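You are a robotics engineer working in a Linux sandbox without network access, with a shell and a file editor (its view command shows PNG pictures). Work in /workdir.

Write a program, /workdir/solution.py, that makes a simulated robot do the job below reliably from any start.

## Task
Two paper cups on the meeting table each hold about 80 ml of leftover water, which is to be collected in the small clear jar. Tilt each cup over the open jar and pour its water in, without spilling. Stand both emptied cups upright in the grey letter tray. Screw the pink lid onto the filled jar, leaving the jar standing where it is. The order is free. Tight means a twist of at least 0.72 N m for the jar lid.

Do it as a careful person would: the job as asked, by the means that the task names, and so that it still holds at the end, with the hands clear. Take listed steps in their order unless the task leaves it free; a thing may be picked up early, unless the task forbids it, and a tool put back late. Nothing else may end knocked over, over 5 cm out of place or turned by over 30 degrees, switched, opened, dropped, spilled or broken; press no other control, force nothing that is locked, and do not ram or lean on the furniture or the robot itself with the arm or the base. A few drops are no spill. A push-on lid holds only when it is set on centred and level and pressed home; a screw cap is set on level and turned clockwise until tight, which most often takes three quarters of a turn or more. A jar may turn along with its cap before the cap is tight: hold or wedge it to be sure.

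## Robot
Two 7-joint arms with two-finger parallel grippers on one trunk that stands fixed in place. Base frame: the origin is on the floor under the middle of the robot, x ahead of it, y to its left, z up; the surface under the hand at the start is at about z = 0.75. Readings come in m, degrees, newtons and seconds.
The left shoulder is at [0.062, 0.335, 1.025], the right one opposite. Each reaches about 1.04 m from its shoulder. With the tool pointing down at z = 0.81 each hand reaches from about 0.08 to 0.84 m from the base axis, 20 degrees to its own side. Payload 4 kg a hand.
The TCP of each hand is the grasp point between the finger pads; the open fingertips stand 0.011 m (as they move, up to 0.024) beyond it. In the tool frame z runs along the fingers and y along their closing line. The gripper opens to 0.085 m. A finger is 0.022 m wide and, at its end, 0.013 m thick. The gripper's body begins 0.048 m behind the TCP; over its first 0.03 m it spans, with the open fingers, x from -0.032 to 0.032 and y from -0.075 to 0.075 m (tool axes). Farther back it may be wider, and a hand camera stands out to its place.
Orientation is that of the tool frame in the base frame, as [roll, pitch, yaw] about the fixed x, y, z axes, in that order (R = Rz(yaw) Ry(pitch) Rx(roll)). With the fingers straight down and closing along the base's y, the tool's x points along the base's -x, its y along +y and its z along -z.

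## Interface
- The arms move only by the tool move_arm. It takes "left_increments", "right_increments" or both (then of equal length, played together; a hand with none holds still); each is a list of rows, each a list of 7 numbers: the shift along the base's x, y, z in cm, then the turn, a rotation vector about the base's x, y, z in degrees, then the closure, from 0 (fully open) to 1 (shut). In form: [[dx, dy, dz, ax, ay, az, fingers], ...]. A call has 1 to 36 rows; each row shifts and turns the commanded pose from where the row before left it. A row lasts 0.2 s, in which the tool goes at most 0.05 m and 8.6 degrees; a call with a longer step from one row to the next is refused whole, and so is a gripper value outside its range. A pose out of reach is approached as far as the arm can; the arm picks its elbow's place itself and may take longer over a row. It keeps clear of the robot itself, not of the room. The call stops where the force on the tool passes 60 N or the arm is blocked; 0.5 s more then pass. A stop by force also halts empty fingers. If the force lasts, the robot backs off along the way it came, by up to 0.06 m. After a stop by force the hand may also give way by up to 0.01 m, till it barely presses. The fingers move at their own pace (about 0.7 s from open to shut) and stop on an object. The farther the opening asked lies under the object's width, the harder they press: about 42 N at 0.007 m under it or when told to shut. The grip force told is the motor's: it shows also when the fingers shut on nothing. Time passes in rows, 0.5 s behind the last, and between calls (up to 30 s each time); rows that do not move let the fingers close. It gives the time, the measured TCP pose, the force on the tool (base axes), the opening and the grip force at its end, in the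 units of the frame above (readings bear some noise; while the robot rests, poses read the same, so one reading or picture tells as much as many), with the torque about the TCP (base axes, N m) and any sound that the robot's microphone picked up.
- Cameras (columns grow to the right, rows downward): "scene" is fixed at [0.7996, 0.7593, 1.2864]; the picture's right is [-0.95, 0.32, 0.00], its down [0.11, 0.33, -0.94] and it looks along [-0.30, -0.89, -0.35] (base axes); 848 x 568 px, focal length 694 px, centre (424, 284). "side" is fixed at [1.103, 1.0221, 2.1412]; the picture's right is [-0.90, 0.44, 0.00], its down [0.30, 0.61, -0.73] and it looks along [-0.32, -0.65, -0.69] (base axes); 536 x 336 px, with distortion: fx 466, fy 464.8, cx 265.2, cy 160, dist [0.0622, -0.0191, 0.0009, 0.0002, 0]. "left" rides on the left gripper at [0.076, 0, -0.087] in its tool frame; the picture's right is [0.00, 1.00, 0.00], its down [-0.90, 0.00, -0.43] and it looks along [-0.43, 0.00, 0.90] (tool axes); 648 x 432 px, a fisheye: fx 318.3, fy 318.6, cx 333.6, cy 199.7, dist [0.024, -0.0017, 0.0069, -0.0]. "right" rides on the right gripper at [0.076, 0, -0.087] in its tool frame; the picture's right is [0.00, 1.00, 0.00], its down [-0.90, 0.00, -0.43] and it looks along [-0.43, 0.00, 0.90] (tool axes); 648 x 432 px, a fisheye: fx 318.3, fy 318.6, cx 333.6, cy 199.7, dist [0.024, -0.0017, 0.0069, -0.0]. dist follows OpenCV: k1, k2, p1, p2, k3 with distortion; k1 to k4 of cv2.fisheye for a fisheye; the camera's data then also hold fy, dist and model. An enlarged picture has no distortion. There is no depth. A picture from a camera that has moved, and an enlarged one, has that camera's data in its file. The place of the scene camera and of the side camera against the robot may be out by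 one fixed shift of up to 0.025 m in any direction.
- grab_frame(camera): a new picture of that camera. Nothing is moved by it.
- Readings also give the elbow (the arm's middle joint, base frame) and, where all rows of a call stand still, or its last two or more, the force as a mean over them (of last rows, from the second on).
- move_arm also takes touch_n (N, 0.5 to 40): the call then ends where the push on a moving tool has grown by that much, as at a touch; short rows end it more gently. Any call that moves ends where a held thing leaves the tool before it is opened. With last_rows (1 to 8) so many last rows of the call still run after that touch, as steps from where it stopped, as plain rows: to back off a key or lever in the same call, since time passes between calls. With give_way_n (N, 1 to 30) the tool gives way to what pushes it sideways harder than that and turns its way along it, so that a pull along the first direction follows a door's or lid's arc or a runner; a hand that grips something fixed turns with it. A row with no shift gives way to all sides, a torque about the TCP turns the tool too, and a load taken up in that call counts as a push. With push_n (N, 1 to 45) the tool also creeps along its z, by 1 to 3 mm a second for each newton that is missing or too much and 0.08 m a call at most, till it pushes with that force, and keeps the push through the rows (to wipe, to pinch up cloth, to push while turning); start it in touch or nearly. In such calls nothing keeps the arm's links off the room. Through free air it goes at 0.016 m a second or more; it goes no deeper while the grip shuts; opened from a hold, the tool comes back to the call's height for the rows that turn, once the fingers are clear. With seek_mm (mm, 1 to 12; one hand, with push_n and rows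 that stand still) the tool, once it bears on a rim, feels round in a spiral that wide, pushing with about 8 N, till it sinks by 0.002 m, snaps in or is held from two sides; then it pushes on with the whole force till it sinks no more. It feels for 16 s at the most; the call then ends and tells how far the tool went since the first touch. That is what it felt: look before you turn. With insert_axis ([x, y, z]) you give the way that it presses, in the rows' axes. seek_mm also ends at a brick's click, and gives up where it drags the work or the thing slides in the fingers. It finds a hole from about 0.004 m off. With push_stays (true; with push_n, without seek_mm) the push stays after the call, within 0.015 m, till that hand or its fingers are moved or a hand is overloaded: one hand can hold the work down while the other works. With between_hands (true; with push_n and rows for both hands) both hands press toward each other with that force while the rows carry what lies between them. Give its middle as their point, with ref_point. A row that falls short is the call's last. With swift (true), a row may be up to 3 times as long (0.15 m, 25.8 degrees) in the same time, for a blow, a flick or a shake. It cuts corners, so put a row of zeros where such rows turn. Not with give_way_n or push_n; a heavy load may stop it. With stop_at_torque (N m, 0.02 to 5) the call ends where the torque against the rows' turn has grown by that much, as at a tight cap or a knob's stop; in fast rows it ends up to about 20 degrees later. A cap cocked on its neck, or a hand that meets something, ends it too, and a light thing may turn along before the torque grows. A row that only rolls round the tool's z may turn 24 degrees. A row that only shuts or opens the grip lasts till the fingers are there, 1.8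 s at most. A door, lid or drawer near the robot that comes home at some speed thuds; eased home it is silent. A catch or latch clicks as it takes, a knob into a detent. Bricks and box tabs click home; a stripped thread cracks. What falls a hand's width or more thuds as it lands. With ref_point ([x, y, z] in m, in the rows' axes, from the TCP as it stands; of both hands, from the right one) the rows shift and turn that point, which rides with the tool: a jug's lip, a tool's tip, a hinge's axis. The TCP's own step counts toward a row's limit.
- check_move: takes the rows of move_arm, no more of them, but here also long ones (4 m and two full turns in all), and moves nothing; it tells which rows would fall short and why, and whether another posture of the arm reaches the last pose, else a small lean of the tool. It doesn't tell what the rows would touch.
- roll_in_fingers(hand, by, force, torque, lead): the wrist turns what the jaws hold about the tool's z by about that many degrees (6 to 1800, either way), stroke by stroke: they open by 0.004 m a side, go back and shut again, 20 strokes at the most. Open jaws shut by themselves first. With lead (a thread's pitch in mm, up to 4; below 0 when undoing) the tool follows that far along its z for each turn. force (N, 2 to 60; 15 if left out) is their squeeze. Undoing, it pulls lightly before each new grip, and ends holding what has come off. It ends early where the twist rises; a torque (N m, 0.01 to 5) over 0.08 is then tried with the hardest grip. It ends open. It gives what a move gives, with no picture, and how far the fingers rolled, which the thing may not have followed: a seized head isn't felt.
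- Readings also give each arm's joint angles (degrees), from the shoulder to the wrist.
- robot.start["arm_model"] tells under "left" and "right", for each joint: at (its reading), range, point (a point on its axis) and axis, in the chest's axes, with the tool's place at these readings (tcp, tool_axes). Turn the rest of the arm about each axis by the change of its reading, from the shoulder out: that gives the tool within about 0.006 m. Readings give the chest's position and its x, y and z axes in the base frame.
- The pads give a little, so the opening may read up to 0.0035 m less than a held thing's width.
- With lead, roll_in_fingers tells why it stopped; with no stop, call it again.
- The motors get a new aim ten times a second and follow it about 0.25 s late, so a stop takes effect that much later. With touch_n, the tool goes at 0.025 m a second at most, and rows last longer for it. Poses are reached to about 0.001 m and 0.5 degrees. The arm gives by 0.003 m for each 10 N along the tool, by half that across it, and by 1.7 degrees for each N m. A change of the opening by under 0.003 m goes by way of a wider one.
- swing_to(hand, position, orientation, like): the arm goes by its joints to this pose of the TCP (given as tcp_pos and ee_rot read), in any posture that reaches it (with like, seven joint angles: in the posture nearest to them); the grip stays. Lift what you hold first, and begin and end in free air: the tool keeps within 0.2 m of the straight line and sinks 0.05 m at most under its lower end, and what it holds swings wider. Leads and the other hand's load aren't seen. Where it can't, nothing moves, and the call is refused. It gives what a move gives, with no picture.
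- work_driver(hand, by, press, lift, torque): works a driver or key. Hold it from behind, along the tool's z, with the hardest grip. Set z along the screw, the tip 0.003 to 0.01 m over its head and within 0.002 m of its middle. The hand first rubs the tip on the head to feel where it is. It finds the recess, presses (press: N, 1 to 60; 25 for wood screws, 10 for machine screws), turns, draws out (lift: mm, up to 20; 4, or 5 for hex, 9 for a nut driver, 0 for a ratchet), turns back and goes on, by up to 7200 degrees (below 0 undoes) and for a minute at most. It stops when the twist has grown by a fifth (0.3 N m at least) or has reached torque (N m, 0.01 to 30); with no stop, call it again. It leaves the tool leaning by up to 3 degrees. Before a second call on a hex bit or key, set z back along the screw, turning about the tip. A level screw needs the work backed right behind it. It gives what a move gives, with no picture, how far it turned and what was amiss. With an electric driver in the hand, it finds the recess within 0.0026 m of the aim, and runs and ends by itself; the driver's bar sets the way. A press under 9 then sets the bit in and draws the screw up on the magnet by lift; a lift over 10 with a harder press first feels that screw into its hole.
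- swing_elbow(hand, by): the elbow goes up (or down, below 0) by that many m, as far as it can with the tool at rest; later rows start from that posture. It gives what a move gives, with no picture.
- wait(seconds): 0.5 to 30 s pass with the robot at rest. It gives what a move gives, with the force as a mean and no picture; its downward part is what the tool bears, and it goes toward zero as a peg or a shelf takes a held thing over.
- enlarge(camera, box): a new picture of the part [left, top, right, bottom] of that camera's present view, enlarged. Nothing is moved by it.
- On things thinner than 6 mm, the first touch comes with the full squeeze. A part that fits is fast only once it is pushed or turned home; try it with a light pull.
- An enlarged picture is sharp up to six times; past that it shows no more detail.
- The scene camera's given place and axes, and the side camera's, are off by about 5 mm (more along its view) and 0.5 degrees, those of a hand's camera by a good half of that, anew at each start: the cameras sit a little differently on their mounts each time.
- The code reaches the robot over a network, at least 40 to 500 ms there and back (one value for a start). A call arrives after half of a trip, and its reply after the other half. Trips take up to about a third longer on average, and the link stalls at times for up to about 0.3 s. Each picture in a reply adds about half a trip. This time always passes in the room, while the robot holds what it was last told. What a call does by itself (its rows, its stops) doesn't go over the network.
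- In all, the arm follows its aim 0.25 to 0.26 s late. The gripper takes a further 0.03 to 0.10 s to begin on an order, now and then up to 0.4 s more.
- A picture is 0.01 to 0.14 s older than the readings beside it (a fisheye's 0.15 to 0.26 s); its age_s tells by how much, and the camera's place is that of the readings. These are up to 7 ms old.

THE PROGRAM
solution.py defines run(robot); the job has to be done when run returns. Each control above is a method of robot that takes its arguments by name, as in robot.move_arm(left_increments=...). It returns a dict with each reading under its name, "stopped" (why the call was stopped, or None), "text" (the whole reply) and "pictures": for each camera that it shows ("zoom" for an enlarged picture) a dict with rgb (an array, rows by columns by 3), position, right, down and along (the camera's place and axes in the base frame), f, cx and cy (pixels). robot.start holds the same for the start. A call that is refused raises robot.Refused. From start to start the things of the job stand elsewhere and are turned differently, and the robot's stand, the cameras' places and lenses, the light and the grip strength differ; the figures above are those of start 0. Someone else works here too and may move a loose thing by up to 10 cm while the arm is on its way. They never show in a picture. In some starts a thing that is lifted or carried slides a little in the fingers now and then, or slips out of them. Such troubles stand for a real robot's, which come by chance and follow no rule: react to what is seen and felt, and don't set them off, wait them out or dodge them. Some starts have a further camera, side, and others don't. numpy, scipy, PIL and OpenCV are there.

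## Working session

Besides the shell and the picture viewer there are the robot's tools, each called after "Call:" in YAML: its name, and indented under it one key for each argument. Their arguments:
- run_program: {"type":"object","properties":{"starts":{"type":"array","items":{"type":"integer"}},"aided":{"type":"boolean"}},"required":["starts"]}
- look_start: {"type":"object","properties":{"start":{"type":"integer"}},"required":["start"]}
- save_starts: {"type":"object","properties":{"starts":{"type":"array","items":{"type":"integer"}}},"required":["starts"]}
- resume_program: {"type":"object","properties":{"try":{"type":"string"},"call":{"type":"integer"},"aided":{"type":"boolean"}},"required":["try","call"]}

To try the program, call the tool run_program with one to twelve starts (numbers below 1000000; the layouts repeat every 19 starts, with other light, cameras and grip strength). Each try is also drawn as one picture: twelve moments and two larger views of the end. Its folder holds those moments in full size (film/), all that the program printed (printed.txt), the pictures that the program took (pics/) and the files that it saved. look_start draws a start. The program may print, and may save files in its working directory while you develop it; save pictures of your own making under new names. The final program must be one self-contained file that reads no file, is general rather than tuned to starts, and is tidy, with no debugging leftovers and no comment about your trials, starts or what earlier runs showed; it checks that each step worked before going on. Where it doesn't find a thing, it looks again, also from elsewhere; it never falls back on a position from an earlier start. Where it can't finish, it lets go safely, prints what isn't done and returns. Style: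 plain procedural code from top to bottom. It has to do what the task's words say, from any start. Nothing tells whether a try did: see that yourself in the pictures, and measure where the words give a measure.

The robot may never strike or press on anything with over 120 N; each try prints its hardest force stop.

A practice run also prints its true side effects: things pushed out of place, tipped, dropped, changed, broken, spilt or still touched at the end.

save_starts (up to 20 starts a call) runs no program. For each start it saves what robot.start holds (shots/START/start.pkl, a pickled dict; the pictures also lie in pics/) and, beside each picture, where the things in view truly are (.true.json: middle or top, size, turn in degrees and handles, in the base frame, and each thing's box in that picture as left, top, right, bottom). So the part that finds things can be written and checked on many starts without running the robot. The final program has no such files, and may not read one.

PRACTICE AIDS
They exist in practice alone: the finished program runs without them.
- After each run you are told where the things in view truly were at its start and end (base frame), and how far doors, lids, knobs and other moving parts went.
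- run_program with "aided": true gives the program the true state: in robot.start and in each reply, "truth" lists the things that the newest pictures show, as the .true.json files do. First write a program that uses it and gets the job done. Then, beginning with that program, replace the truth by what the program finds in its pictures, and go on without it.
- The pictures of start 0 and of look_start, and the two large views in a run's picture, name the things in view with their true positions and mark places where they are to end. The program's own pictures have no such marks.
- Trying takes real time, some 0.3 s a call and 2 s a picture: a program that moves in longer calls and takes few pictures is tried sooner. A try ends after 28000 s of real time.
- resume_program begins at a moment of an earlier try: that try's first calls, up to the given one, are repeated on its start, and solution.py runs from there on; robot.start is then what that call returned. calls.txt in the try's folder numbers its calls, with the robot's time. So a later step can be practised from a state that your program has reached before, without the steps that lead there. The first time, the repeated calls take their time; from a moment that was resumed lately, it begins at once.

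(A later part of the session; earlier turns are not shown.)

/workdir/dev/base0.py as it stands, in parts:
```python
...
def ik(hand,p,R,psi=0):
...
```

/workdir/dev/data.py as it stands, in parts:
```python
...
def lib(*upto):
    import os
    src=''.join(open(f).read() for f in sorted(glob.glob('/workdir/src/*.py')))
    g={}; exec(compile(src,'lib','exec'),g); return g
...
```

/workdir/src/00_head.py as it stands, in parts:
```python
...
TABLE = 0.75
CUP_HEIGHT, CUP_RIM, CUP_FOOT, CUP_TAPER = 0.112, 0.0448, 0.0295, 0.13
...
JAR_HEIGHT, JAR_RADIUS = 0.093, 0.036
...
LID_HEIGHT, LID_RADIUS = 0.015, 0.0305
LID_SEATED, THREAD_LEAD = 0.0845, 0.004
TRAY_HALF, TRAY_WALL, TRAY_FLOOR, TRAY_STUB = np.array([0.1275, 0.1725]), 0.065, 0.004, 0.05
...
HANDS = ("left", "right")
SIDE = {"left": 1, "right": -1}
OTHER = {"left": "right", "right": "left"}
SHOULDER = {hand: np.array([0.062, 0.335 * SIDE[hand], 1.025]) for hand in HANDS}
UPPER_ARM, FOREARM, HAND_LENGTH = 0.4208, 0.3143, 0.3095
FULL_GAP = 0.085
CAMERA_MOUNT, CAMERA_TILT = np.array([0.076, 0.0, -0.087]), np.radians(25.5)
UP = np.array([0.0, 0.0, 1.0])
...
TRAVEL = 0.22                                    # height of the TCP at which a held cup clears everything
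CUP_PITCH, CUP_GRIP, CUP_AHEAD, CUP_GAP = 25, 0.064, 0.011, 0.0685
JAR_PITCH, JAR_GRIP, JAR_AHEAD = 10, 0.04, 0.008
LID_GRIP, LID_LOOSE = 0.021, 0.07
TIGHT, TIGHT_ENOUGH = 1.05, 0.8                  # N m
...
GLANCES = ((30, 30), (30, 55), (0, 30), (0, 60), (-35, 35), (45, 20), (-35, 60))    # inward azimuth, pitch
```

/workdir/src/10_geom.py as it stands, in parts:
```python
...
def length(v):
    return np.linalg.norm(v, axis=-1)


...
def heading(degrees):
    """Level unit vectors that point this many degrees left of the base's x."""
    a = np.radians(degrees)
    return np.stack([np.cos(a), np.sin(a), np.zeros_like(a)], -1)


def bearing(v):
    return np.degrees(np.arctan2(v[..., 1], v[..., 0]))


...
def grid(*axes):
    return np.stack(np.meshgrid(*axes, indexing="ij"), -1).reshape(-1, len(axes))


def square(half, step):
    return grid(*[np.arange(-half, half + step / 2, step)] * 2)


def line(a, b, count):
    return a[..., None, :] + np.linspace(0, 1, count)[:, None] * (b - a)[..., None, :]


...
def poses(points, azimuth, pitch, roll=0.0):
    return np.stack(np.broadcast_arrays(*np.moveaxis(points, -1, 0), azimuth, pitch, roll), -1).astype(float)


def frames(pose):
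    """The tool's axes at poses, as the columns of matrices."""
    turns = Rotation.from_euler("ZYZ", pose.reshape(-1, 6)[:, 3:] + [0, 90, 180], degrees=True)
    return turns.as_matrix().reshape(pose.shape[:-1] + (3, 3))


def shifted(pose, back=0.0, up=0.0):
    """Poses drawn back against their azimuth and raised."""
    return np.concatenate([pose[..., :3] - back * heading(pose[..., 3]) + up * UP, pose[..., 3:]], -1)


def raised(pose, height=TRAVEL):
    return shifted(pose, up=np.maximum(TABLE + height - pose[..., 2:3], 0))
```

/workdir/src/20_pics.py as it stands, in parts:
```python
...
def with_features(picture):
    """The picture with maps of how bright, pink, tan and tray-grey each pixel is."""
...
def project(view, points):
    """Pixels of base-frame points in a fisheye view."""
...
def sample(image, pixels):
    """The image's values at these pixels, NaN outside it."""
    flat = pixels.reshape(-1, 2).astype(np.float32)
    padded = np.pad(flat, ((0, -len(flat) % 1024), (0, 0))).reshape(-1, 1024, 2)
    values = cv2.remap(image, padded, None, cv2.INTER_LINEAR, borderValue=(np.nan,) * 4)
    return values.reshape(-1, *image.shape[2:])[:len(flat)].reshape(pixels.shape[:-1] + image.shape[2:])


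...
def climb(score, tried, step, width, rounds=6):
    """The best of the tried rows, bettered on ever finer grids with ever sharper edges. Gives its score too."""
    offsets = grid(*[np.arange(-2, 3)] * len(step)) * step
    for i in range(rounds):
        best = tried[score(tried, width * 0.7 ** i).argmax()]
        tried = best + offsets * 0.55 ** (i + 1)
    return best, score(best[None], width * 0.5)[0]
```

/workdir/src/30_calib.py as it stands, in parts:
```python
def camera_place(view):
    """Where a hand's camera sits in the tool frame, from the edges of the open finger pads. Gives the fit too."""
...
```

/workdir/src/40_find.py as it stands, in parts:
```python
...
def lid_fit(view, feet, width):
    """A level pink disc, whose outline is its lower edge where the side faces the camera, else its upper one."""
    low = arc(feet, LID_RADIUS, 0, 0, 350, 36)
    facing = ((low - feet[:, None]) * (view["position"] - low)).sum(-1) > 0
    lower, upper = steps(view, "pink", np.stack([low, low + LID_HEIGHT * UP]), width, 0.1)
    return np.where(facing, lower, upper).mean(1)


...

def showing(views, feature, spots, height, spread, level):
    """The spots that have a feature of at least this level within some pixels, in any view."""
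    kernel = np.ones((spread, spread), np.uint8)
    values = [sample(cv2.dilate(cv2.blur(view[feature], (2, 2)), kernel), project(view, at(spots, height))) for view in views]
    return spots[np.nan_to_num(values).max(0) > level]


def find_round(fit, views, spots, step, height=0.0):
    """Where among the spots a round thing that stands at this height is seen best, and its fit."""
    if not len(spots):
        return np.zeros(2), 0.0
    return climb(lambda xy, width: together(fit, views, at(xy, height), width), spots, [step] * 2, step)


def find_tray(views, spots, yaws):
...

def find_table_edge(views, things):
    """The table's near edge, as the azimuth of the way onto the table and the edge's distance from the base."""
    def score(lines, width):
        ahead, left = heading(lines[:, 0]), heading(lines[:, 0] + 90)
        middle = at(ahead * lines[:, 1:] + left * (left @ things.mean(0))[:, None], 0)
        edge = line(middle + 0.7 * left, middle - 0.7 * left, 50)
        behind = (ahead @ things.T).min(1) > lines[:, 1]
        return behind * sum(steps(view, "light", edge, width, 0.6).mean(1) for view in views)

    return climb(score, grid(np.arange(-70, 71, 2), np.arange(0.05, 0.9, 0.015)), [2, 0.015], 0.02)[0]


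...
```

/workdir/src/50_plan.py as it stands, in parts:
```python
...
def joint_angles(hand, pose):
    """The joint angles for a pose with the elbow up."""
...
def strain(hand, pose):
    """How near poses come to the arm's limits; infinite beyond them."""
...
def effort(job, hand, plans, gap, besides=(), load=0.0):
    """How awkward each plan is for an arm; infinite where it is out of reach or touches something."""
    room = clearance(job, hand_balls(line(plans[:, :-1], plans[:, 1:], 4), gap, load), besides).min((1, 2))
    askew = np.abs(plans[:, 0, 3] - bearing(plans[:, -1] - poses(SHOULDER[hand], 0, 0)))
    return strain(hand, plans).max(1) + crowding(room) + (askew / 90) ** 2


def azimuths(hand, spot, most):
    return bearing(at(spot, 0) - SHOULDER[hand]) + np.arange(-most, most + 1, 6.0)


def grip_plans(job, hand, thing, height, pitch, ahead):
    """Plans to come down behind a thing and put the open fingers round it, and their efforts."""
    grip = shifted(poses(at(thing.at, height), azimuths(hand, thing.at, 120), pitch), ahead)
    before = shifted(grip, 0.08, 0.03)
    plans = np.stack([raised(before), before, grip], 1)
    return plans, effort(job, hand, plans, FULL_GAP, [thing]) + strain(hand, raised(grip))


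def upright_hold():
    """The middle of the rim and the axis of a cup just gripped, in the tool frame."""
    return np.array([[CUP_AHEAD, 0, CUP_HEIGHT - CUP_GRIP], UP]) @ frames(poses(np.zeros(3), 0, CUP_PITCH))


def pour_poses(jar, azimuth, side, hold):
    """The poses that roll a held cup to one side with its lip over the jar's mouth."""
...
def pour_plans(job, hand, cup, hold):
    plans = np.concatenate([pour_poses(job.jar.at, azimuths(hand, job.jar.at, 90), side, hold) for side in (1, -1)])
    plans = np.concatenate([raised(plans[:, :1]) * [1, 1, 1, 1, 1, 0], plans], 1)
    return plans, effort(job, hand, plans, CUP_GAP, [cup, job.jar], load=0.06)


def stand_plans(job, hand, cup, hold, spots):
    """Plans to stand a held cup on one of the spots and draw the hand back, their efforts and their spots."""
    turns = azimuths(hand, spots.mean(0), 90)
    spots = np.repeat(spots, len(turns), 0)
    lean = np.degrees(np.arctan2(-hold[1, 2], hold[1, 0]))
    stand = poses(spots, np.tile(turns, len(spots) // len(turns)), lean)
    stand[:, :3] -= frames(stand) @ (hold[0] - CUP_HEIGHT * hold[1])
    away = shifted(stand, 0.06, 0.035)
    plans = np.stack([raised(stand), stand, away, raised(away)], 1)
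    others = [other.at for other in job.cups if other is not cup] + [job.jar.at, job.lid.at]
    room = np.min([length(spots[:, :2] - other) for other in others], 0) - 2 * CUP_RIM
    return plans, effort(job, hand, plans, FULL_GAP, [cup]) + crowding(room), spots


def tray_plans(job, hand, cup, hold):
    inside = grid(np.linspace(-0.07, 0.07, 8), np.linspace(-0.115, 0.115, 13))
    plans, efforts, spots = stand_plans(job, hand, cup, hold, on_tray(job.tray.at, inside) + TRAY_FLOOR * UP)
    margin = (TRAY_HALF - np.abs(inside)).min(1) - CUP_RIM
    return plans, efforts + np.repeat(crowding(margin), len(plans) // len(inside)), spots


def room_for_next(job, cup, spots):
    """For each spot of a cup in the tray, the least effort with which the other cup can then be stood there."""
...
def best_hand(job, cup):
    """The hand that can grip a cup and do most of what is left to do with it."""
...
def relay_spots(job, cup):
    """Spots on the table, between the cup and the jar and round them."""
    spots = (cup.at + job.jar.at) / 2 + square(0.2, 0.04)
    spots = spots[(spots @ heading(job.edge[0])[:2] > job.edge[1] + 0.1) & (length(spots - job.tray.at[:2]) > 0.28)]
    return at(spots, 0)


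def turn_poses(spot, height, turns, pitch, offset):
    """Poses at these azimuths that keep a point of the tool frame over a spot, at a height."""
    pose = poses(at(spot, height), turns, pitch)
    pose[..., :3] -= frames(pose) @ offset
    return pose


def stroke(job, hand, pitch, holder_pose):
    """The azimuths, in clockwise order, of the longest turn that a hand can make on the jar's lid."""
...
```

```bash
cd /workdir; cat > src/60_move.py <<'E'


# ---------------------------------------------------------------- moving

def need(condition, trouble):
    if not condition:
        raise RuntimeError(trouble)


def measured(job, hand):
    """The TCP and the tool's axes, as last read."""
    return np.array(job.now[hand + "_tcp_pos"]), Rotation.from_euler("xyz", job.now[hand + "_ee_rot"], degrees=True).as_matrix()


def rows_for(job, hand, path):
    """The increments that lead from what a hand was last told through a path of poses."""
    points, axes = np.vstack([job.aim[hand][0], path[:, :3]]), np.concatenate([[job.aim[hand][1]], frames(path)])
    turns = Rotation.from_matrix(axes[1:] @ np.swapaxes(axes[:-1], 1, 2)).as_rotvec(degrees=True)
    rows = np.c_[100 * np.diff(points, axis=0), turns, np.full(len(path), 1 - job.gap[hand] / FULL_GAP)]
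    return {hand + "_increments": rows.tolist()}


def divided(start, plan, speed, spin):
    """A plan cut into steps of at most this many metres and degrees."""
    path = [start]
    for goal in np.reshape(plan, (-1, 6)):
        change = goal - path[-1]
        count = int(np.ceil(max(length(change[:3]) / speed, np.abs(change[3:]).sum() / spin, 1e-3)))
        path.extend(line(path[-1], goal, count + 1)[1:])
    return np.array(path)


def note_arrival(job, hand, path):
    """Keep track of where a hand is after a path. Gives why it stopped short, or None."""
    tcp, axes = measured(job, hand)
    turns = Rotation.from_matrix(axes @ np.swapaxes(frames(path), 1, 2)).as_rotvec(degrees=True)
    miss = length(path[:, :3] - tcp) + 0.002 * length(turns)
    trouble = job.now["stopped"] or ("out of reach" if miss[-1] > 0.02 else None)
    if trouble or "out of reach" in job.now["text"]:
        nearest = miss.argmin()
        job.pose[hand], job.aim[hand] = np.r_[tcp, path[nearest, 3:] + [turns[nearest, 2], 0, 0]], (tcp, axes)
    else:
        job.pose[hand], job.aim[hand] = path[-1], (path[-1, :3], frames(path[-1]))
    return trouble


def try_move(job, hand, plan, speed=0.035, spin=7.0, **options):
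    """Follow a plan and come to rest. Gives why the arm stopped short, or None."""
    path = divided(job.pose[hand], plan, speed, spin)
    for part in np.array_split(np.vstack([path, path[-1]]), len(path) // 36 + 1):
        job.now = job.robot.move_arm(**rows_for(job, hand, part), **options)
        trouble = note_arrival(job, hand, part)
        if trouble:
            return trouble
    return None


def move(job, hand, plan, **pace):
    trouble = try_move(job, hand, plan, **pace)
    need(not trouble, f"the {hand} arm stopped: {trouble}")


def set_gap(job, hand, gap):
    job.gap[hand] = gap
    job.now = job.robot.move_arm(**{hand + "_increments": [[0.0] * 6 + [1 - gap / FULL_GAP]]})


def route(hand, start, goal, height):
    """A way between two poses: up to a height, round the shoulder and down."""
    ends = raised(np.array([start, goal]), height)
    wrists = (ends[:, :3] - HAND_LENGTH * frames(ends)[..., 2] - SHOULDER[hand])[:, :2]
    way = line(*ends, 9)
    wrist = SHOULDER[hand] + np.linspace(*length(wrists), 9)[:, None] * heading(np.linspace(*bearing(wrists), 9))
    way[:, :2] = (wrist + HAND_LENGTH * frames(way)[..., 2])[:, :2]
    return np.vstack([way, goal])


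def travel(job, hand, goal, height=TRAVEL):
    move(job, hand, route(hand, job.pose[hand], goal, height))


def in_reach(job, hand, plan, height=TRAVEL):
    """Whether the arm can go to a plan's beginning and follow it from there."""
    path = divided(job.pose[hand], np.vstack([route(hand, job.pose[hand], plan[0], height), plan]), 0.02, 5)
    path = path[np.linspace(0, len(path) - 1, 36).round().astype(int)]
    return "fall short" not in job.robot.check_move(**rows_for(job, hand, path))["text"]


def choose(job, hand, plans, efforts, height=TRAVEL):
    """The number of the easiest plan that the arm can follow."""
    efforts = efforts.copy()
    for _ in range(15):
        best = efforts.argmin()
        if not np.isfinite(efforts[best]):
            break
        if in_reach(job, hand, plans[best], height):
            return best
        efforts += 2 * np.exp(-length(plans[:, -1, 3:] - plans[best, -1, 3:]) / 15)
        efforts[best] = np.inf
    raise RuntimeError(f"the {hand} arm finds no way")


def park_pose(hand, glance=GLANCES[0]):
    """A pose high up at a hand's own side, from which its camera overlooks the table."""
    pose = poses(SHOULDER[hand] + [0.15, 0.26 * SIDE[hand], 0.36], -glance[0] * SIDE[hand], glance[1])
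    pose[:3] += HAND_LENGTH * frames(pose)[:, 2]
    return pose


def swing(job, hand, pose):
    """Go to a pose by the joints, which brings the elbow up. Gives whether it could be done."""
    try:
        job.now = job.robot.swing_to(hand=hand, position=pose[:3].tolist(), like=joint_angles(hand, pose).tolist(),
                                     orientation=Rotation.from_matrix(frames(pose)).as_euler("xyz", degrees=True).tolist())
    except job.robot.Refused:
        return False
    return not note_arrival(job, hand, pose[None])


def park(job, hand):
    if np.allclose(job.pose[hand], park_pose(hand)):
        return
    try_move(job, hand, route(hand, job.pose[hand], park_pose(hand), TRAVEL))
    swing(job, hand, park_pose(hand))
E
cat > src/70_look.py <<'E'


# ---------------------------------------------------------------- looking

def look(job, hand):
    """A new view from a hand's camera, placed by the hand's reading and by where the view shows the pads."""
    view = with_features(job.robot.grab_frame(camera=hand)["pictures"][hand])
    if job.gap[hand] == FULL_GAP and job.mount[hand][1] < 0.55:
        job.mount[hand] = max(job.mount[hand], camera_place(view), key=lambda found: found[1])
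    tcp, axes = measured(job, hand)
    return dict(view, tcp=tcp, axes=axes, position=tcp + axes @ job.mount[hand][0])


def loose_things(job):
    return [thing for thing in (job.jar, job.lid, *job.cups, job.tray) if not any(thing is held for held in job.held.values())]


def unclaimed(job, thing, spots):
    """The spots at which no other cup is known to stand."""
    for cup in job.cups:
        if cup is not thing and cup.at is not None and not any(cup is held for held in job.held.values()):
            spots = spots[length(spots - cup.at) > 0.06]
    return spots


def search_table(job, thing, views):
    """Where on the whole table the views show a thing best, and the fit."""
    spots = square(1.1, 0.02 if thing is job.tray else 0.007) + [0.3, 0.1]
    spots = spots[(spots @ heading(job.edge[0])[:2] > job.edge[1]) & (length(spots) < 1.35)]
    if thing is job.tray:
        patches = at(spots[:, None] + square(0.08, 0.04), 0)
        grey = np.nan_to_num([sample(view["grey"], project(view, patches)).mean(1) for view in views]).max(0)
        return find_tray(views, spots[np.argsort(-grey)[:120]], np.arange(0, 360, 12))
    return find_round(thing.fit, views, showing(views, *thing.sign, unclaimed(job, thing, spots)), 0.007)


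def survey(job, least=1):
    """Look over the table from the free hands, from ever new angles, until no thing is missing."""
    views = []
    for count, glance in enumerate(GLANCES, 1):
        for hand in HANDS:
            if hand not in job.held:
                travel(job, hand, park_pose(hand, glance))
                views.append(look(job, hand))
        if count < least:
            continue
        for thing in loose_things(job):
            if thing.at is None:
                place, fit = search_table(job, thing, views)
                thing.at = place if fit > thing.sure else None
                if thing is job.jar and thing.at is not None and least > 1:
                    job.edge = find_table_edge(views, at(place, 0))
        missing = [thing.name for thing in loose_things(job) if thing.at is None]
        if not missing:
            break
    for hand in HANDS:
        if hand not in job.held:
            travel(job, hand, park_pose(hand))
    need(not missing, "nowhere to be seen: " + ", ".join(missing))


def track(job, thing, view):
    """Look for a thing round its last place and bring that up to date. Gives whether the view shows it."""
    if thing is job.tray:
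        place, fit = find_tray([view], thing.at[:2] + square(0.12, 0.02), thing.at[2] + np.arange(-30, 31, 10))
    else:
        place, fit = find_round(thing.fit, [view], unclaimed(job, thing, thing.at + square(0.12, 0.006)), 0.006, thing.base)
    shift, near = length((place - thing.at)[:2]), length(at(place, 0) - view["position"]) < 0.45
    seen = fit > thing.sure * (1 if shift > 0.025 else 0.55)
    if seen and (near or shift > 0.025):
        thing.at = place
    return seen


def as_planned(job, hand, target, slack=0.012):
    """Look at all things again. Gives whether this hand sees the target and nothing has moved."""
    things = loose_things(job)
    before = [thing.at for thing in things]
    own, other = look(job, hand), look(job, OTHER[hand])
    seen = [track(job, thing, own) for thing in things]
    for thing, known in zip(things, seen):
        if not known and not track(job, thing, other) and thing is target:
            thing.at = None
            survey(job)
            return False
    return all(length((thing.at - old)[:2]) < (slack if thing is target else 0.025) for thing, old in zip(things, before))
E
cat > src/80_cups.py <<'E'


# ---------------------------------------------------------------- the cups

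def reach_round(job, hand, thing, height, pitch, ahead):
    """Put the open fingers round a standing thing, looking at it from above and from close by."""
    for _ in range(6):
        plans, efforts = grip_plans(job, hand, thing, height, pitch, ahead)
        plan = plans[choose(job, hand, plans, efforts)]
        travel(job, hand, plan[0])
        if not as_planned(job, hand, thing):
            continue
        move(job, hand, plan[1], speed=0.025)
        old = thing.at
        if not track(job, thing, look(job, hand)) or length(thing.at - old) > 0.012:
            continue
        grip = shifted(poses(at(thing.at, height), plan[2, 3], pitch), ahead)
        move(job, hand, [shifted(grip, 0.06, 0.015), shifted(grip, 0.025), grip], speed=0.012)
        return
    raise RuntimeError(f"the {thing.name} wasn't found in one place for long enough")


def gripping(job, hand):
    return job.now[hand + "_gripper_force"] > 1.0 and job.now[hand + "_finger_gap"] > 0.05


def cup_hold(job, hand):
    """How the cup sits in the fingers now: the middle of its rim and its axis, in the tool frame."""
    hold, fit = find_rim(look(job, hand), upright_hold())
    need(gripping(job, hand) and fit > 0.4, "the cup has slipped from the fingers")
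    return hold


def pick_cup(job, hand, cup):
    reach_round(job, hand, cup, CUP_GRIP + cup.base, CUP_PITCH, CUP_AHEAD)
    for gap in (CUP_GAP, CUP_GAP - 0.0035):
        set_gap(job, hand, gap)
        if job.now[hand + "_gripper_force"] > 3.5:
            break
    need(gripping(job, hand), "the fingers shut beside the cup")
    job.held[hand] = cup
    move(job, hand, shifted(job.pose[hand], up=0.02), speed=0.008)
    cup_hold(job, hand)
    move(job, hand, raised(job.pose[hand]), speed=0.025)


def weight(job, hand):
    job.now = job.robot.wait(seconds=2.0)
    return -job.now[hand + "_mean force"][2]


def pour(job, hand, cup):
    """Empty the held cup into the jar."""
    for _ in range(6):
        hold = cup_hold(job, hand)
        plans, efforts = pour_plans(job, hand, cup, hold)
        plan = plans[choose(job, hand, plans, efforts)]
        azimuth, side = plan[1, 3], np.sign(plan[1, 5])
        travel(job, hand, plan[0])
        move(job, hand, plan[1], spin=5)
        if as_planned(job, hand, job.jar):
            move(job, hand, pour_poses(job.jar.at, azimuth, side, hold)[1], speed=0.02)
            full, old = weight(job, hand), job.jar.at
            if track(job, job.jar, look(job, hand)) and length(job.jar.at - old) < 0.012:
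                path = pour_poses(job.jar.at, azimuth, side, cup_hold(job, hand))
                move(job, hand, path[1:3], speed=0.01, spin=4)
                move(job, hand, path[3:], spin=2.2)
                job.now = job.robot.wait(seconds=2.5)
                move(job, hand, path[:0:-1], spin=4)
                cup.full = False
                print('weight', round(full - weight(job, hand), 2))
        move(job, hand, plan[1::-1])
        if not cup.full:
            return
    raise RuntimeError("the cup couldn't be brought over the jar")


def stand_cup(job, hand, cup, in_tray):
    """Stand the held cup in the tray, or else on the table where the other hand can take it."""
    for _ in range(6):
        hold = cup_hold(job, hand)
        if in_tray:
            plans, efforts, spots = tray_plans(job, hand, cup, hold)
            efforts = efforts + room_for_next(job, cup, spots)
        else:
            plans, efforts, spots = stand_plans(job, hand, cup, hold, relay_spots(job, cup))
            efforts = efforts + ((length(spots - SHOULDER[OTHER[hand]]) - 0.7) / 0.15) ** 2
        best = choose(job, hand, plans, efforts)
        travel(job, hand, plans[best, 0])
        if not as_planned(job, hand, job.tray, 0.005):
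            continue
        stand = stand_poses(spots[best], plans[best, 0, 3], cup_hold(job, hand))
        move(job, hand, shifted(stand, up=TRAY_WALL + 0.02), speed=0.025)
        if try_move(job, hand, shifted(stand, up=0.008), speed=0.005, touch_n=3):
            move(job, hand, raised(job.pose[hand]), speed=0.02)
            continue
        stand = stand_poses(spots[best], plans[best, 0, 3], cup_hold(job, hand))
        try_move(job, hand, shifted(stand, up=-0.004), speed=0.0015, touch_n=1.5)
        set_gap(job, hand, FULL_GAP)
        del job.held[hand]
        cup.at, cup.base = spots[best, :2], spots[best, 2] - TABLE
        move(job, hand, shifted(job.pose[hand], 0.06, 0.035), speed=0.012)
        need(track(job, cup, look(job, hand)), "the cup doesn't stand where it was put")
        cup.stored = in_tray
        return
    raise RuntimeError("no free place was found for the cup")


def clear_cup(job, cup):
    """Take a cup as far on its way, over the jar to the tray, as one hand can."""
    hand = best_hand(job, cup)
    pick_cup(job, hand, cup)
    if cup.full and np.isfinite(pour_plans(job, hand, cup, upright_hold())[1].min()):
        pour(job, hand, cup)
    stand_cup(job, hand, cup, not cup.full and np.isfinite(tray_plans(job, hand, cup, upright_hold())[1].min()))
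    park(job, hand)
E
cat > src/85_lid.py <<'E'


# ---------------------------------------------------------------- the lid

def lid_hold(job, hand, view, pitch):
    """Where the middle of the held lid's lower edge is, in the tool frame."""
    near = view["tcp"] - grip_height(pitch) * UP + grid(*[np.linspace(-0.012, 0.012, 7)] * 3)
    foot, fit = climb(lambda feet, width: lid_fit(view, feet, width), near, [0.004] * 3, 0.003, rounds=8)
    print('lid hold', ((foot - view["tcp"]) @ frames(job.pose[hand] * [1, 1, 1, 1, 0, 0] + [0, 0, 0, 0, 90, 0]) * 1e3).round(1), round(fit, 2))
    need(gripping(job, hand) and fit > 0.5, "the lid has slipped from the fingers")
    return (foot - view["tcp"]) @ view["axes"]


def pick_lid(job, hand, pitch):
    for _ in range(6):
        grip = poses(at(job.lid.at, grip_height(pitch)), azimuths(hand, job.lid.at, 120), pitch)
        plans = np.stack([raised(grip, LID_TRAVEL), grip], 1)
        plan = plans[choose(job, hand, plans, effort(job, hand, plans, FULL_GAP, [job.lid]))]
        travel(job, hand, plan[0])
        if not as_planned(job, hand, job.lid):
            continue
        grip, old = np.r_[job.lid.at, plan[1, 2:]], job.lid.at
        move(job, hand, shifted(grip, up=0.04), speed=0.025)
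        if not track(job, job.lid, look(job, hand)) or length(job.lid.at - old) > 0.012:
            continue
        grip[:2] = job.lid.at
        move(job, hand, [shifted(grip, up=0.025), grip], speed=0.008)
        set_gap(job, hand, 0.0)
        need(gripping(job, hand), "the fingers shut beside the lid")
        job.held[hand] = job.lid
        move(job, hand, shifted(grip, up=0.03), speed=0.012)
        lid_hold(job, hand, look(job, hand), pitch)
        return
    raise RuntimeError("the lid wasn't found in one place for long enough")


def hold_jar(job, hand):
    reach_round(job, hand, job.jar, JAR_GRIP, JAR_PITCH, JAR_AHEAD)
    track(job, job.jar, look(job, hand))
    move(job, hand, shifted(poses(at(job.jar.at, JAR_GRIP), job.pose[hand][3], JAR_PITCH), JAR_AHEAD))
    set_gap(job, hand, 0.0)
    need(gripping(job, hand), "the fingers shut beside the jar")
    job.held[hand] = job.jar


def lid_foot(job, hand, offset):
    tcp, axes = measured(job, hand)
    return tcp + axes @ offset


def seat_lid(job, hand, azimuth, pitch):
    """Set the lid over the jar's neck, down to the thread. Gives where it is in the tool frame."""
    for _ in range(4):
        travel(job, hand, poses(at(job.jar.at, 0.155), azimuth, pitch), LID_TRAVEL)
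        view = look(job, hand)
        offset = lid_hold(job, hand, view, pitch)
        jar, fit = find_round(jar_fit, [view], job.jar.at + square(0.015, 0.002), 0.002)
        print('jar from lid hand', jar.round(4), round(fit, 2), 'before', job.jar.at.round(4))
        jar = jar if fit > 0.2 else job.jar.at
        aim = jar - (view["tcp"] - job.pose[hand][:3])[:2]
        move(job, hand, turn_poses(aim, JAR_HEIGHT + 0.005, azimuth, pitch, offset), speed=0.012)
        side = look(job, OTHER[hand]); f0 = lid_foot(job, hand, offset)
        sj = find_round(jar_fit, [side], job.jar.at + square(0.015, 0.002), 0.002)
        sl = climb(lambda feet, width: lid_fit(side, feet, width), f0 + grid(*[np.linspace(-0.008, 0.008, 7)] * 3), [0.003] * 3, 0.002, rounds=8)
        print('side view: lid-jar', ((sl[0][:2] - sj[0]) * 1e3).round(1), 'z', round(sl[0][2] - f0[2], 4), round(sl[1], 2), round(sj[1], 2), 'holder az', job.pose[OTHER[hand]][3])
        try_move(job, hand, turn_poses(aim, LID_SEATED - 0.004, azimuth, pitch, offset), speed=0.0015, touch_n=4)
        print('touch', lid_foot(job, hand, offset).round(4), job.now[hand + '_ft_force'], job.now['stopped'])
        if lid_foot(job, hand, offset)[2] > TABLE + LID_SEATED + 0.003:
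            still = rows_for(job, hand, job.pose[hand][None])
            job.now = job.robot.move_arm(**still, push_n=8, seek_mm=5, insert_axis=[0, 0, -1])
            job.aim[hand] = measured(job, hand)
            job.pose[hand] = np.r_[job.aim[hand][0], job.pose[hand][3:]]
            print('seek', lid_foot(job, hand, offset).round(4), job.now[hand + '_ft_force'], job.now['text'][:200])
        if lid_foot(job, hand, offset)[2] < TABLE + LID_SEATED + 0.003:
            return offset
    raise RuntimeError("the lid doesn't go over the jar's neck")


def twist(job, hand, offset):
    """The torque with which the lid resists a clockwise turn."""
    lever = measured(job, hand)[1] @ offset
    return (job.now[hand + "_moment"] - np.cross(lever, job.now[hand + "_ft_force"]))[2]


def screw_lid(job, hand, turns, pitch, offset):
    """Turn the seated lid clockwise, stroke by stroke, until it is tight."""
    foot = lid_foot(job, hand, offset)
    seated = foot[2] - TABLE + 0.0003 * job.now[hand + "_ft_force"][2]
    turned, strained, most = 0.0, 0.0, 0.0

    def on_thread(start, stop, press):
        way = np.linspace(start, stop, int(abs(stop - start) / 6) + 2)
        pose = turn_poses(foot, seated - press - THREAD_LEAD * turned / 360, way, pitch, offset)
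        return shifted(pose, up=THREAD_LEAD * (way[:, None] - start).clip(max=0) / 360)

    while most < TIGHT and turned < 1100 and strained < 60:
        start = job.pose[hand][3]
        if start - turns[-1] < 4:
            move(job, hand, on_thread(start, start, 0))
            set_gap(job, hand, LID_LOOSE)
            move(job, hand, on_thread(start, turns[0], 0))
            set_gap(job, hand, 0.0)
            need(gripping(job, hand), "the fingers have lost the lid")
            continue
        if twist(job, hand, offset) > 0.4:
            move(job, hand, on_thread(start, start - 3, 0.0015))
            strained += 3
        else:
            trouble = try_move(job, hand, on_thread(start, turns[-1], 0.0015), spin=6, stop_at_torque=0.5)
            strained += 3 * bool(trouble)
        turned += start - job.pose[hand][3]
        most = max(most, twist(job, hand, offset))
        print('turned', round(turned), 'twist', round(twist(job, hand, offset), 2), job.now[hand + '_ft_force'], job.now[OTHER[hand] + '_moment'][2], lid_foot(job, hand, offset).round(4), (job.now['stopped'] or '')[:60])
    need(most > TIGHT_ENOUGH, "the lid doesn't get tight")


def release_jar(job, hand):
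    set_gap(job, hand, FULL_GAP)
    del job.held[hand]
    move(job, hand, shifted(job.pose[hand], 0.08, 0.03), speed=0.015)


def close_jar(job):
    """Hold the jar with the farther hand and screw the lid on with the nearer one."""
    hand = min(HANDS, key=lambda hand: length(at(job.jar.at, 0) - SHOULDER[hand]))
    holder = OTHER[hand]
    plans, efforts = grip_plans(job, holder, job.jar, JAR_GRIP, JAR_PITCH, JAR_AHEAD)
    pitch = max((90, 80, 72, 65), key=lambda pitch: min(len(stroke(job, hand, pitch, plans[efforts.argmin(), -1])), 25))
    pick_lid(job, hand, pitch)
    aside = at(job.jar.at, LID_TRAVEL) + 0.22 * heading(job.edge[0] + 90 * SIDE[hand])
    travel(job, hand, poses(aside, bearing(aside - SHOULDER[hand]), pitch), LID_TRAVEL)
    hold_jar(job, holder)

    turns = stroke(job, hand, pitch, job.pose[holder])
    while len(turns) > 4 and not in_reach(job, hand, poses(at(job.jar.at, LID_SEATED + LID_GRIP), turns, pitch), LID_TRAVEL):
        turns = turns[2:-2]
    need(len(turns) > 4, "there is no room to turn the lid")
    print('stroke', pitch, turns[0], turns[-1])
    offset = seat_lid(job, hand, turns[0], pitch)
    screw_lid(job, hand, turns, pitch, offset)

    set_gap(job, hand, LID_LOOSE)
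    del job.held[hand]
    job.lid.at, job.lid.base = job.jar.at, LID_SEATED - 0.003
    move(job, hand, raised(job.pose[hand], LID_TRAVEL), speed=0.015)
    set_gap(job, hand, FULL_GAP)
    seen = track(job, job.lid, look(job, hand))
    park(job, hand)
    release_jar(job, holder)
    park(job, holder)
    need(seen and length(job.lid.at - job.jar.at) < 0.01, "the lid isn't seen on the jar")
    job.closed = True
E
cat > src/90_run.py <<'E'


# ---------------------------------------------------------------- the job

def new_job(robot):
    """What is known of the robot and the things; a thing's place is None while it is missing."""
    def thing(name, fit, sign, radius, height, **more):
        return SimpleNamespace(name=name, at=None, base=0.0, fit=fit, sign=sign, sure=0.5, radius=radius, height=height, **more)

    pink, tan = ("pink", 0.04, 25, 0.05), ("tan", 0.05, 9, 0.08)
    return SimpleNamespace(
        robot=robot, now=robot.start, pose={}, aim={}, held={}, gap=dict.fromkeys(HANDS, FULL_GAP),
        mount=dict.fromkeys(HANDS, (CAMERA_MOUNT, 0.2)), edge=(0.0, 0.0), closed=False,
        cups=[thing("cup", cup_fit, tan, CUP_RIM, CUP_HEIGHT, full=True, stored=False) for _ in range(2)],
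        jar=thing("jar", jar_fit, pink, JAR_RADIUS, JAR_HEIGHT), lid=thing("lid", lid_fit, pink, LID_RADIUS, LID_HEIGHT),
        tray=SimpleNamespace(name="tray", at=None, sure=0.4))


def unfold(job):
    """Bring both hands up, with the cameras on top."""
    for hand in HANDS:
        look(job, hand)
    for hand in HANDS * 2:
        if hand not in job.pose:
            swing(job, hand, poses(np.array([0.45, 0.36 * SIDE[hand], 1.2]), 0, 90))
    need(len(job.pose) == 2, "an arm can't be brought into its posture")


def run(robot):
    job = new_job(robot)
    unfold(job)
    survey(job, least=3)
    print('found', [(t.name, t.at.round(3)) for t in loose_things(job)], job.edge)
    for cup in sorted(job.cups, key=lambda cup: length(cup.at - job.jar.at)):
        while not cup.stored:
            clear_cup(job, cup)
    close_jar(job)
    print('done', job.now['t'])
E
python - <<'E'
s=open('/workdir/src/50_plan.py').read()
a=s.index("def stand_plans"); b=s.index("    away = shifted(stand")
s=s[:a]+'''def stand_poses(spots, azimuth, hold):
    """The poses at which a held cup stands upright on spots."""
    pose = poses(spots, azimuth, np.degrees(np.arctan2(-hold[1, 2], hold[1, 0])))
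    pose[..., :3] -= frames(pose) @ (hold[0] - CUP_HEIGHT * hold[1])
    return pose


def stand_plans(job, hand, cup, hold, spots):
    """Plans to stand a held cup on one of the spots and draw the hand back, their efforts and their spots."""
    turns = azimuths(hand, spots.mean(0), 90)[::2]
    spots, turns = np.repeat(spots, len(turns), 0), np.tile(turns, len(spots))
    stand = stand_poses(spots, turns, hold)
'''+s[b:]
s=s.replace('''def turn_poses''','''def grip_height(pitch):
    """How high the TCP is over the foot of a gripped lid; the corners of leaning fingers hang lower."""
    return LID_GRIP + 0.008 * np.cos(np.radians(pitch))


def turn_poses''')
open('/workdir/src/50_plan.py','w').write(s)
s=open('/workdir/src/40_find.py').read()
s=s.replace("def showing(views, feature, spots, height, spread, level):","def showing(views, feature, height, spread, level, spots):")
s=s.replace("def find_table_edge(views, things):","def find_table_edge(views, thing):").replace("left @ things.mean(0)","left @ thing").replace("behind = (ahead @ things.T).min(1) > lines[:, 1]","behind = ahead @ thing > lines[:, 1]")
open('/workdir/src/40_find.py','w').write(s)
s=open('/workdir/src/00_head.py').read()
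s=s.replace("LID_GRIP, LID_LOOSE = 0.021, 0.07","LID_GRIP, LID_LOOSE, LID_TRAVEL = 0.021, 0.07, 0.18")
open('/workdir/src/00_head.py','w').write(s)
E
cat > dev/trace.py <<'E'


# ---- development tracing (not part of the final program)
import pickle as _pk, time as _tm
_log = []
def _wrap(name, show):
    f = globals()[name]
    def g(job, *a, **k):
        r = f(job, *a, **k)
        try: show(job, a, r)
        except Exception as e: print('trace', name, e)
        return r
    globals()[name] = g
def _keep(job, a, v):
    _log.append(dict(t=job.now['t'], hand=a[0], gap=job.gap[a[0]], **{k: x for k, x in v.items() if k not in ('rgb', 'light', 'pink', 'tan', 'grey', 'colour')}))
    _pk.dump(_log, open('views.pkl', 'wb'))
_wrap('look', _keep)
def _h(job, a, r):
    F = frames(poses(np.zeros(3), 0, CUP_PITCH))
    print(job.now['t'], 'hold', a[0], ((r[0] - upright_hold()[0]) @ F.T * 1e3).round(1), 'lean', round(np.degrees(np.arctan2(-r[1, 2], r[1, 0])), 1), 'fit', _last[0], 'grip', job.now[a[0] + '_finger_gap'], job.now[a[0] + '_gripper_force'])
_last = [0]
_fr = find_rim
def find_rim(*a):
    r = _fr(*a); _last[0] = round(r[1], 2); return r
_wrap('cup_hold', _h)
_wrap('choose', lambda job, a, r: print(job.now['t'], 'plan', a[0], a[1][r, -1].round(2), 'effort', a[2][r].round(1), 'best', a[2].min().round(1)))
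_wrap('try_move', lambda job, a, r: r and print(job.now['t'], 'STOP', a[0], r[:90], job.pose[a[0]].round(3), job.now[a[0] + '_ft_force']))
_wrap('as_planned', lambda job, a, r: print(job.now['t'], 'as_planned', a[1].name, r, a[1].at.round(4)))
_wrap('swing', lambda job, a, r: r or print('swing failed', a))
_wrap('in_reach', lambda job, a, r: r or print('   not in reach', a[1][-1].round(2), job.now[a[0] + '_joint angles']))
_wrap('survey', lambda job, a, r: print(job.now['t'], 'survey done'))
_st = search_table
def search_table(job, thing, views):
    r = _st(job, thing, views); print('search', thing.name, r[0].round(3), round(r[1], 2)); return r
_tr = track
def track(job, thing, view):
    old = thing.at; r = _tr(job, thing, view)
    if length((thing.at - old)[:2]) > .015: print('   MOVED', thing.name, old.round(3), thing.at.round(3))
    return r
E
cat > build.sh <<'E'
#!/bin/sh
cd /workdir; cat src/*.py > solution.py; [ "$1" = final ] || cat dev/trace.py >> solution.py; python -c "import ast;ast.parse(open('solution.py').read())"; wc -l solution.py
E
chmod +x build.sh; ./build.sh; python - <<'E'
import sys; sys.path[:0]=['dev','.']
from data import *; G=lib(); globals().update(G)
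import base0
for h in HANDS:
    for g in GLANCES:
        p=park_pose(h,g); print(h,p.round(2),joint_angles(h,p).round(0),base0.ik(h,p[:3],frames(p)).round(0),strain(h,p).round(1))
E
```

```text
1047 solution.py
left [  0.44   0.46   1.23 -30.    30.     0.  ] [-60.  -1.   0. 102. -60.  84. 100.] [-60.  -1.  -0. 102. -60.  84. 100.] 0.5
left [  0.37   0.51   1.13 -30.    55.     0.  ] [-60.  -1.   0. 102. -36.  81.  96.] [-60.  -1.   0. 102. -36.  81.  96.] 0.4
left [ 0.48  0.6   1.23  0.   30.    0.  ] [-60.  -1.   0. 102. -62.  59.  85.] [-60.  -1.  -0. 102. -62.  59.  85.] 0.1
left [ 0.37  0.6   1.12  0.   60.    0.  ] [-60.  -1.   0. 102. -28.  66.  69.] [-60.  -1.   0. 102. -28.  66.  69.] 0.2
left [ 0.42  0.74  1.21 35.   35.    0.  ] [-60.  -1.   0. 102. -40.  33.  50.] [-60.  -1.   0. 102. -40.  33.  50.] 0.0
left [  0.42   0.39   1.28 -45.    20.     0.  ] [-60.  -1.   0. 102. -67. 100. 106.] [-60.  -1.   0. 102. -67. 100. 106.] 1.0
left [ 0.34  0.68  1.12 35.   60.    0.  ] [-60.  -1.   0. 102. -16.  52.  32.] [-60.  -1.  -0. 102. -16.  52.  32.] 0.1
right [ 0.44 -0.46  1.23 30.   30.    0.  ] [-60.  -1.  -0. 102. -60.  84. 100.] [-60.  -1.  -0. 102. -60.  84. 100.] 0.5
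right [ 0.37 -0.51  1.13 30.   55.    0.  ] [-60.  -1.  -0. 102. -36.  81.  96.] [-60.  -1.   0. 102. -36.  81.  96.] 0.4
right [ 0.48 -0.6   1.23  0.   30.    0.  ] [-60.  -1.  -0. 102. -62.  59.  85.] [-60.  -1.  -0. 102. -62.  59.  85.] 0.1
right [ 0.37 -0.6   1.12  0.   60.    0.  ] [-60.  -1.  -0. 102. -28.  66.  69.] [-60.  -1.   0. 102. -28.  66.  69.] 0.2
right [  0.42  -0.74   1.21 -35.    35.     0.  ] [-60.  -1.  -0. 102. -40.  33.  50.] [-60.  -1.   0. 102. -40.  33.  50.] 0.0
right [ 0.42 -0.39  1.28 45.   20.    0.  ] [-60.  -1.  -0. 102. -67. 100. 106.] [-60.  -1.   0. 102. -67. 100. 106.] 1.0
right [  0.34  -0.68   1.12 -35.    60.     0.  ] [-60.  -1.  -0. 102. -16.  52.  32.] [-60.  -1.  -0. 102. -16.  52.  32.] 0.1
```

Call:
run_program:
  starts: [28]

```text
start 28: the program ran to its end; ended at 372 s after 161 calls; force stops 0; side effects: none; picture: runs/011_start28/film.png
truly, at the start (base frame, m): paper cup middle [0.625, 0.376, 0.806], turned -168.0 degrees; plastic jar middle [0.67, 0.054, 0.796], turned -9.0 degrees; letter tray top [0.987, -0.087, 0.754], turned -78.0 degrees; paper cup middle [0.657, -0.313, 0.806], turned -122.0 degrees; jar lid middle [0.57, -0.1, 0.757], turned -90.0 degrees
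truly, at the end (base frame, m): paper cup middle [0.973, -0.06, 0.81], turned 162.0 degrees; plastic jar middle [0.669, 0.051, 0.796], turned -22.0 degrees; letter tray top [0.987, -0.087, 0.754], turned -78.0 degrees; paper cup middle [0.893, -0.156, 0.81], turned -148.0 degrees
truly, parts that move: cable box lid turns from 0 (shut) to 105 (open) degrees: -0 at the start, -0 to -0 on the way, -0 at the end
.600e-01 8.000e-02 9.200e-01 2.657e+01 2.500e+01 1.220e+02] effort 0.0 best 0.0
192.3 as_planned jar True [0.6704 0.0536]
198.5 hold right [  7.5  -0.2 -10.3] lean 28.9 fit 0.73 grip 0.0704 4.0
weight 0.7
222.8 hold right [ 5.  -2.9 -6.8] lean 33.2 fit 0.61 grip 0.0701 4.1
222.8 plan right [ 0.82 -0.16  0.97  9.54 33.23  0.  ] effort 1.3 best 1.3
229.1 as_planned tray False [ 9.911000e-01 -8.650000e-02  2.813328e+02]
229.1 hold right [ 6.6 -0.1 -0.1] lean 28.3 fit 0.8 grip 0.0693 2.4
229.1 plan right [ 0.83 -0.17  0.97  8.97 28.34  0.  ] effort 2.1 best 2.1
234.9 as_planned tray True [ 9.911000e-01 -8.650000e-02  2.813328e+02]
234.9 hold right [ 6.5  0.  -0. ] lean 28.2 fit 0.8 grip 0.0693 3.0
243.1 hold right [ 6.5 -0.1 -0.1] lean 28.3 fit 0.76 grip 0.0693 2.7
246.3 STOP right stopped in row 10 (right hand): the force on the tool changed by as much as was asked; the [ 0.887 -0.157  0.815  8.96  28.31   0.   ] [0.3, -0.7, 0.2]
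262.7 plan left [  0.57  -0.1    0.77 -40.42  90.     0.  ] effort 1.3 best 1.3
270.1 as_planned lid True [ 0.5699 -0.0989]
lid hold [-0.  -0.2 21.1] 0.78
285.8 plan right [6.700e-01 5.000e-02 7.900e-01 6.264e+01 1.000e+01 0.000e+00] effort 0.6 best 0.6
291.4 as_planned jar True [0.6714 0.0549]
stroke 90 125.30439919343164 -174.69560080656836
lid hold [-2.6  0.  18.5] 0.79
jar from lid hand [0.6704 0.0536] 0.59 before [0.671 0.055]
side view: lid-jar [-0.3  0.7] z 0.0011 0.45 0.61 holder az 62.63973483988542
312.9 STOP left stopped in row 9 (left hand): the force on the tool changed by as much as was asked; the c [6.700e-01 5.500e-02 8.600e-01 1.251e+02 9.000e+01 0.000e+00] [-1.5, -0.6, 0.1]
touch [0.6718 0.0531 0.841 ] [-1.5, -0.6, 0.1] stopped in row 9 (left hand): the force on the tool changed by as much as was asked; the commanded pose now lies on the row's line, as far along as the tool got
seek [0.6714 0.0554 0.832 ] [-5.2, -1.2, 10.7] t: 330.9
left_tcp_pos: [0.6698, 0.0576, 0.8505]
left_ee_rot: [-179.8, 0.2, 124.1]
left_ft_force: [-5.2, -1.2, 10.7]
left_mean force: [-0.34, -0.9, 7.75]
left_moment: [-0.13, 0.16, 0.06]
left_finger_ga
341.3 STOP left stopped in row 19 (left hand): the torque grew by the amount asked; the commanded pose is  [ 6.710e-01  5.400e-02  8.480e-01 -1.284e+02  9.000e+01  0.000e+00] [-1.2, 0.9, 0.6]
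turned 254 twist -0.46 [-1.2, 0.9, 0.6] 0.52 [0.672  0.0561 0.829 ] stopped in row 19 (left hand): the torque grew by the amount
turned 300 twist 1.25 [3.3, -3.4, -4.2] -1.22 [0.6746 0.0546 0.8296] 
done 372.1
```

```bash
cd /workdir; head -c 3000 runs/011_start28/printed.txt
```

```text
search jar [0.671 0.055] 0.67
search lid [ 0.573 -0.101] 0.87
search cup [ 0.659 -0.313] 0.74
search cup [0.626 0.377] 0.62
search tray [ 9.91000e-01 -8.00000e-02  2.81481e+02] 0.58
51.7 survey done
found [('jar', array([0.671, 0.055])), ('lid', array([ 0.573, -0.101])), ('cup', array([ 0.659, -0.313])), ('cup', array([0.626, 0.377])), ('tray', array([ 9.91000e-01, -8.00000e-02,  2.81481e+02]))] [-0.10065688  0.44970757]
51.7 plan right [ 0.62  0.37  0.81 51.63 25.    0.  ] effort 0.1 best 0.1
60.9 as_planned cup True [0.6262 0.3756]
71.2 hold right [  3.6  -0.4 -12.9] lean 35.0 fit 0.64 grip 0.07 5.2
74.0 hold right [  3.4  -0.5 -13.1] lean 35.7 fit 0.74 grip 0.07 5.1
74.0 plan right [6.600e-01 8.000e-02 9.200e-01 3.268e+01 2.500e+01 1.220e+02] effort 0.0 best 0.0
80.7 as_planned jar True [0.6698 0.0532]
86.8 hold right [  3.4  -0.4 -12.5] lean 31.4 fit 0.74 grip 0.0703 4.7
weight 0.8
111.1 hold right [  0.7  -1.3 -14.8] lean 40.3 fit 0.59 grip 0.0703 5.1
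111.1 plan right [ 0.89 -0.08  0.97 21.33 40.3   0.  ] effort 2.9 best 2.9
   MOVED tray [ 9.91000e-01 -8.00000e-02  2.81481e+02] [ 1.01400e+00 -8.00000e-02  2.80665e+02]
120.0 as_planned tray False [ 1.014200e+00 -7.990000e-02  2.806645e+02]
120.0 hold right [  3.3  -0.4 -11.2] lean 34.7 fit 0.83 grip 0.0703 4.3
120.0 plan right [ 0.91 -0.08  0.97 21.   34.73  0.  ] effort 2.9 best 2.9
128.2 as_planned tray True [ 1.014200e+00 -7.990000e-02  2.806645e+02]
128.2 hold right [  3.   -0.4 -10.7] lean 33.7 fit 0.8 grip 0.0703 5.1
136.5 hold right [  3.   -0.5 -10.7] lean 33.9 fit 0.76 grip 0.0703 5.3
   MOVED cup [ 0.99  -0.054] [ 0.973 -0.06 ]
154.6 plan right [ 0.65 -0.32  0.81 44.08 25.    0.  ] effort 0.6 best 0.6
160.8 as_planned cup True [ 0.6577 -0.3133]
170.6 hold right [ 3.7  0.1 -9.2] lean 34.2 fit 0.77 grip 0.0704 3.6
173.3 hold right [ 3.8  0.1 -9.3] lean 34.9 fit 0.81 grip 0.0704 4.6
173.3 plan right [6.600e-01 9.000e-02 9.200e-01 3.263e+01 2.500e+01 1.220e+02] effort 0.0 best 0.0
   MOVED tray [ 1.01400e+00 -8.00000e-02  2.80665e+02] [ 9.86000e-01 -7.80000e-02  2.82431e+02]
181.5 as_planned jar False [0.6704 0.0536]
185.8 hold right [ 7.  -0.6 -9.2] lean 27.5 fit 0.68 grip 0.0704 4.8
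185.8 plan right [6.600e-01 8.000e-02 9.200e-01 2.657e+01 2.500e+01 1.220e+02] effort 0.0 best 0.0
192.3 as_planned jar True [0.6704 0.0536]
198.5 hold right [  7.5  -0.2 -10.3] lean 28.9 fit 0.73 grip 0.0704 4.0
weight 0.7
222.8 hold right [ 5.  -2.9 -6.8] lean 33.2 fit 0.61 grip 0.0701 4.1
222.8 plan right [ 0.82 -0.16  0.97  9.54 33.23  0.  ] effort 1.3 best 1.3
229.1 as_planned tray False [ 9.911000e-01 -8.650000e-02  2.813328e+02]
229.1 hold right [ 6.6 -0.1 -0.1] lean 28.3 fit 0.8 grip 0.0693 2.4
229.1 plan right [ 0.83 -0.17  0.97  8.97 28.34  0.  ] effort 2.1 best 2.1
234.9 as_planned tray True [ 9.911000e-01 -8.650000e-02  2.813328e+02]
234.9 hold right [ 6.5  0.  -0. ] lean 28.2 fit 0.8 grip 0.0693 3.0
243.1 hold right [ 6.5 -0.1 -0.1] lean 28.3 fit 0.76 grip 0.0693 2.7
246.3 STOP right stopped 
```

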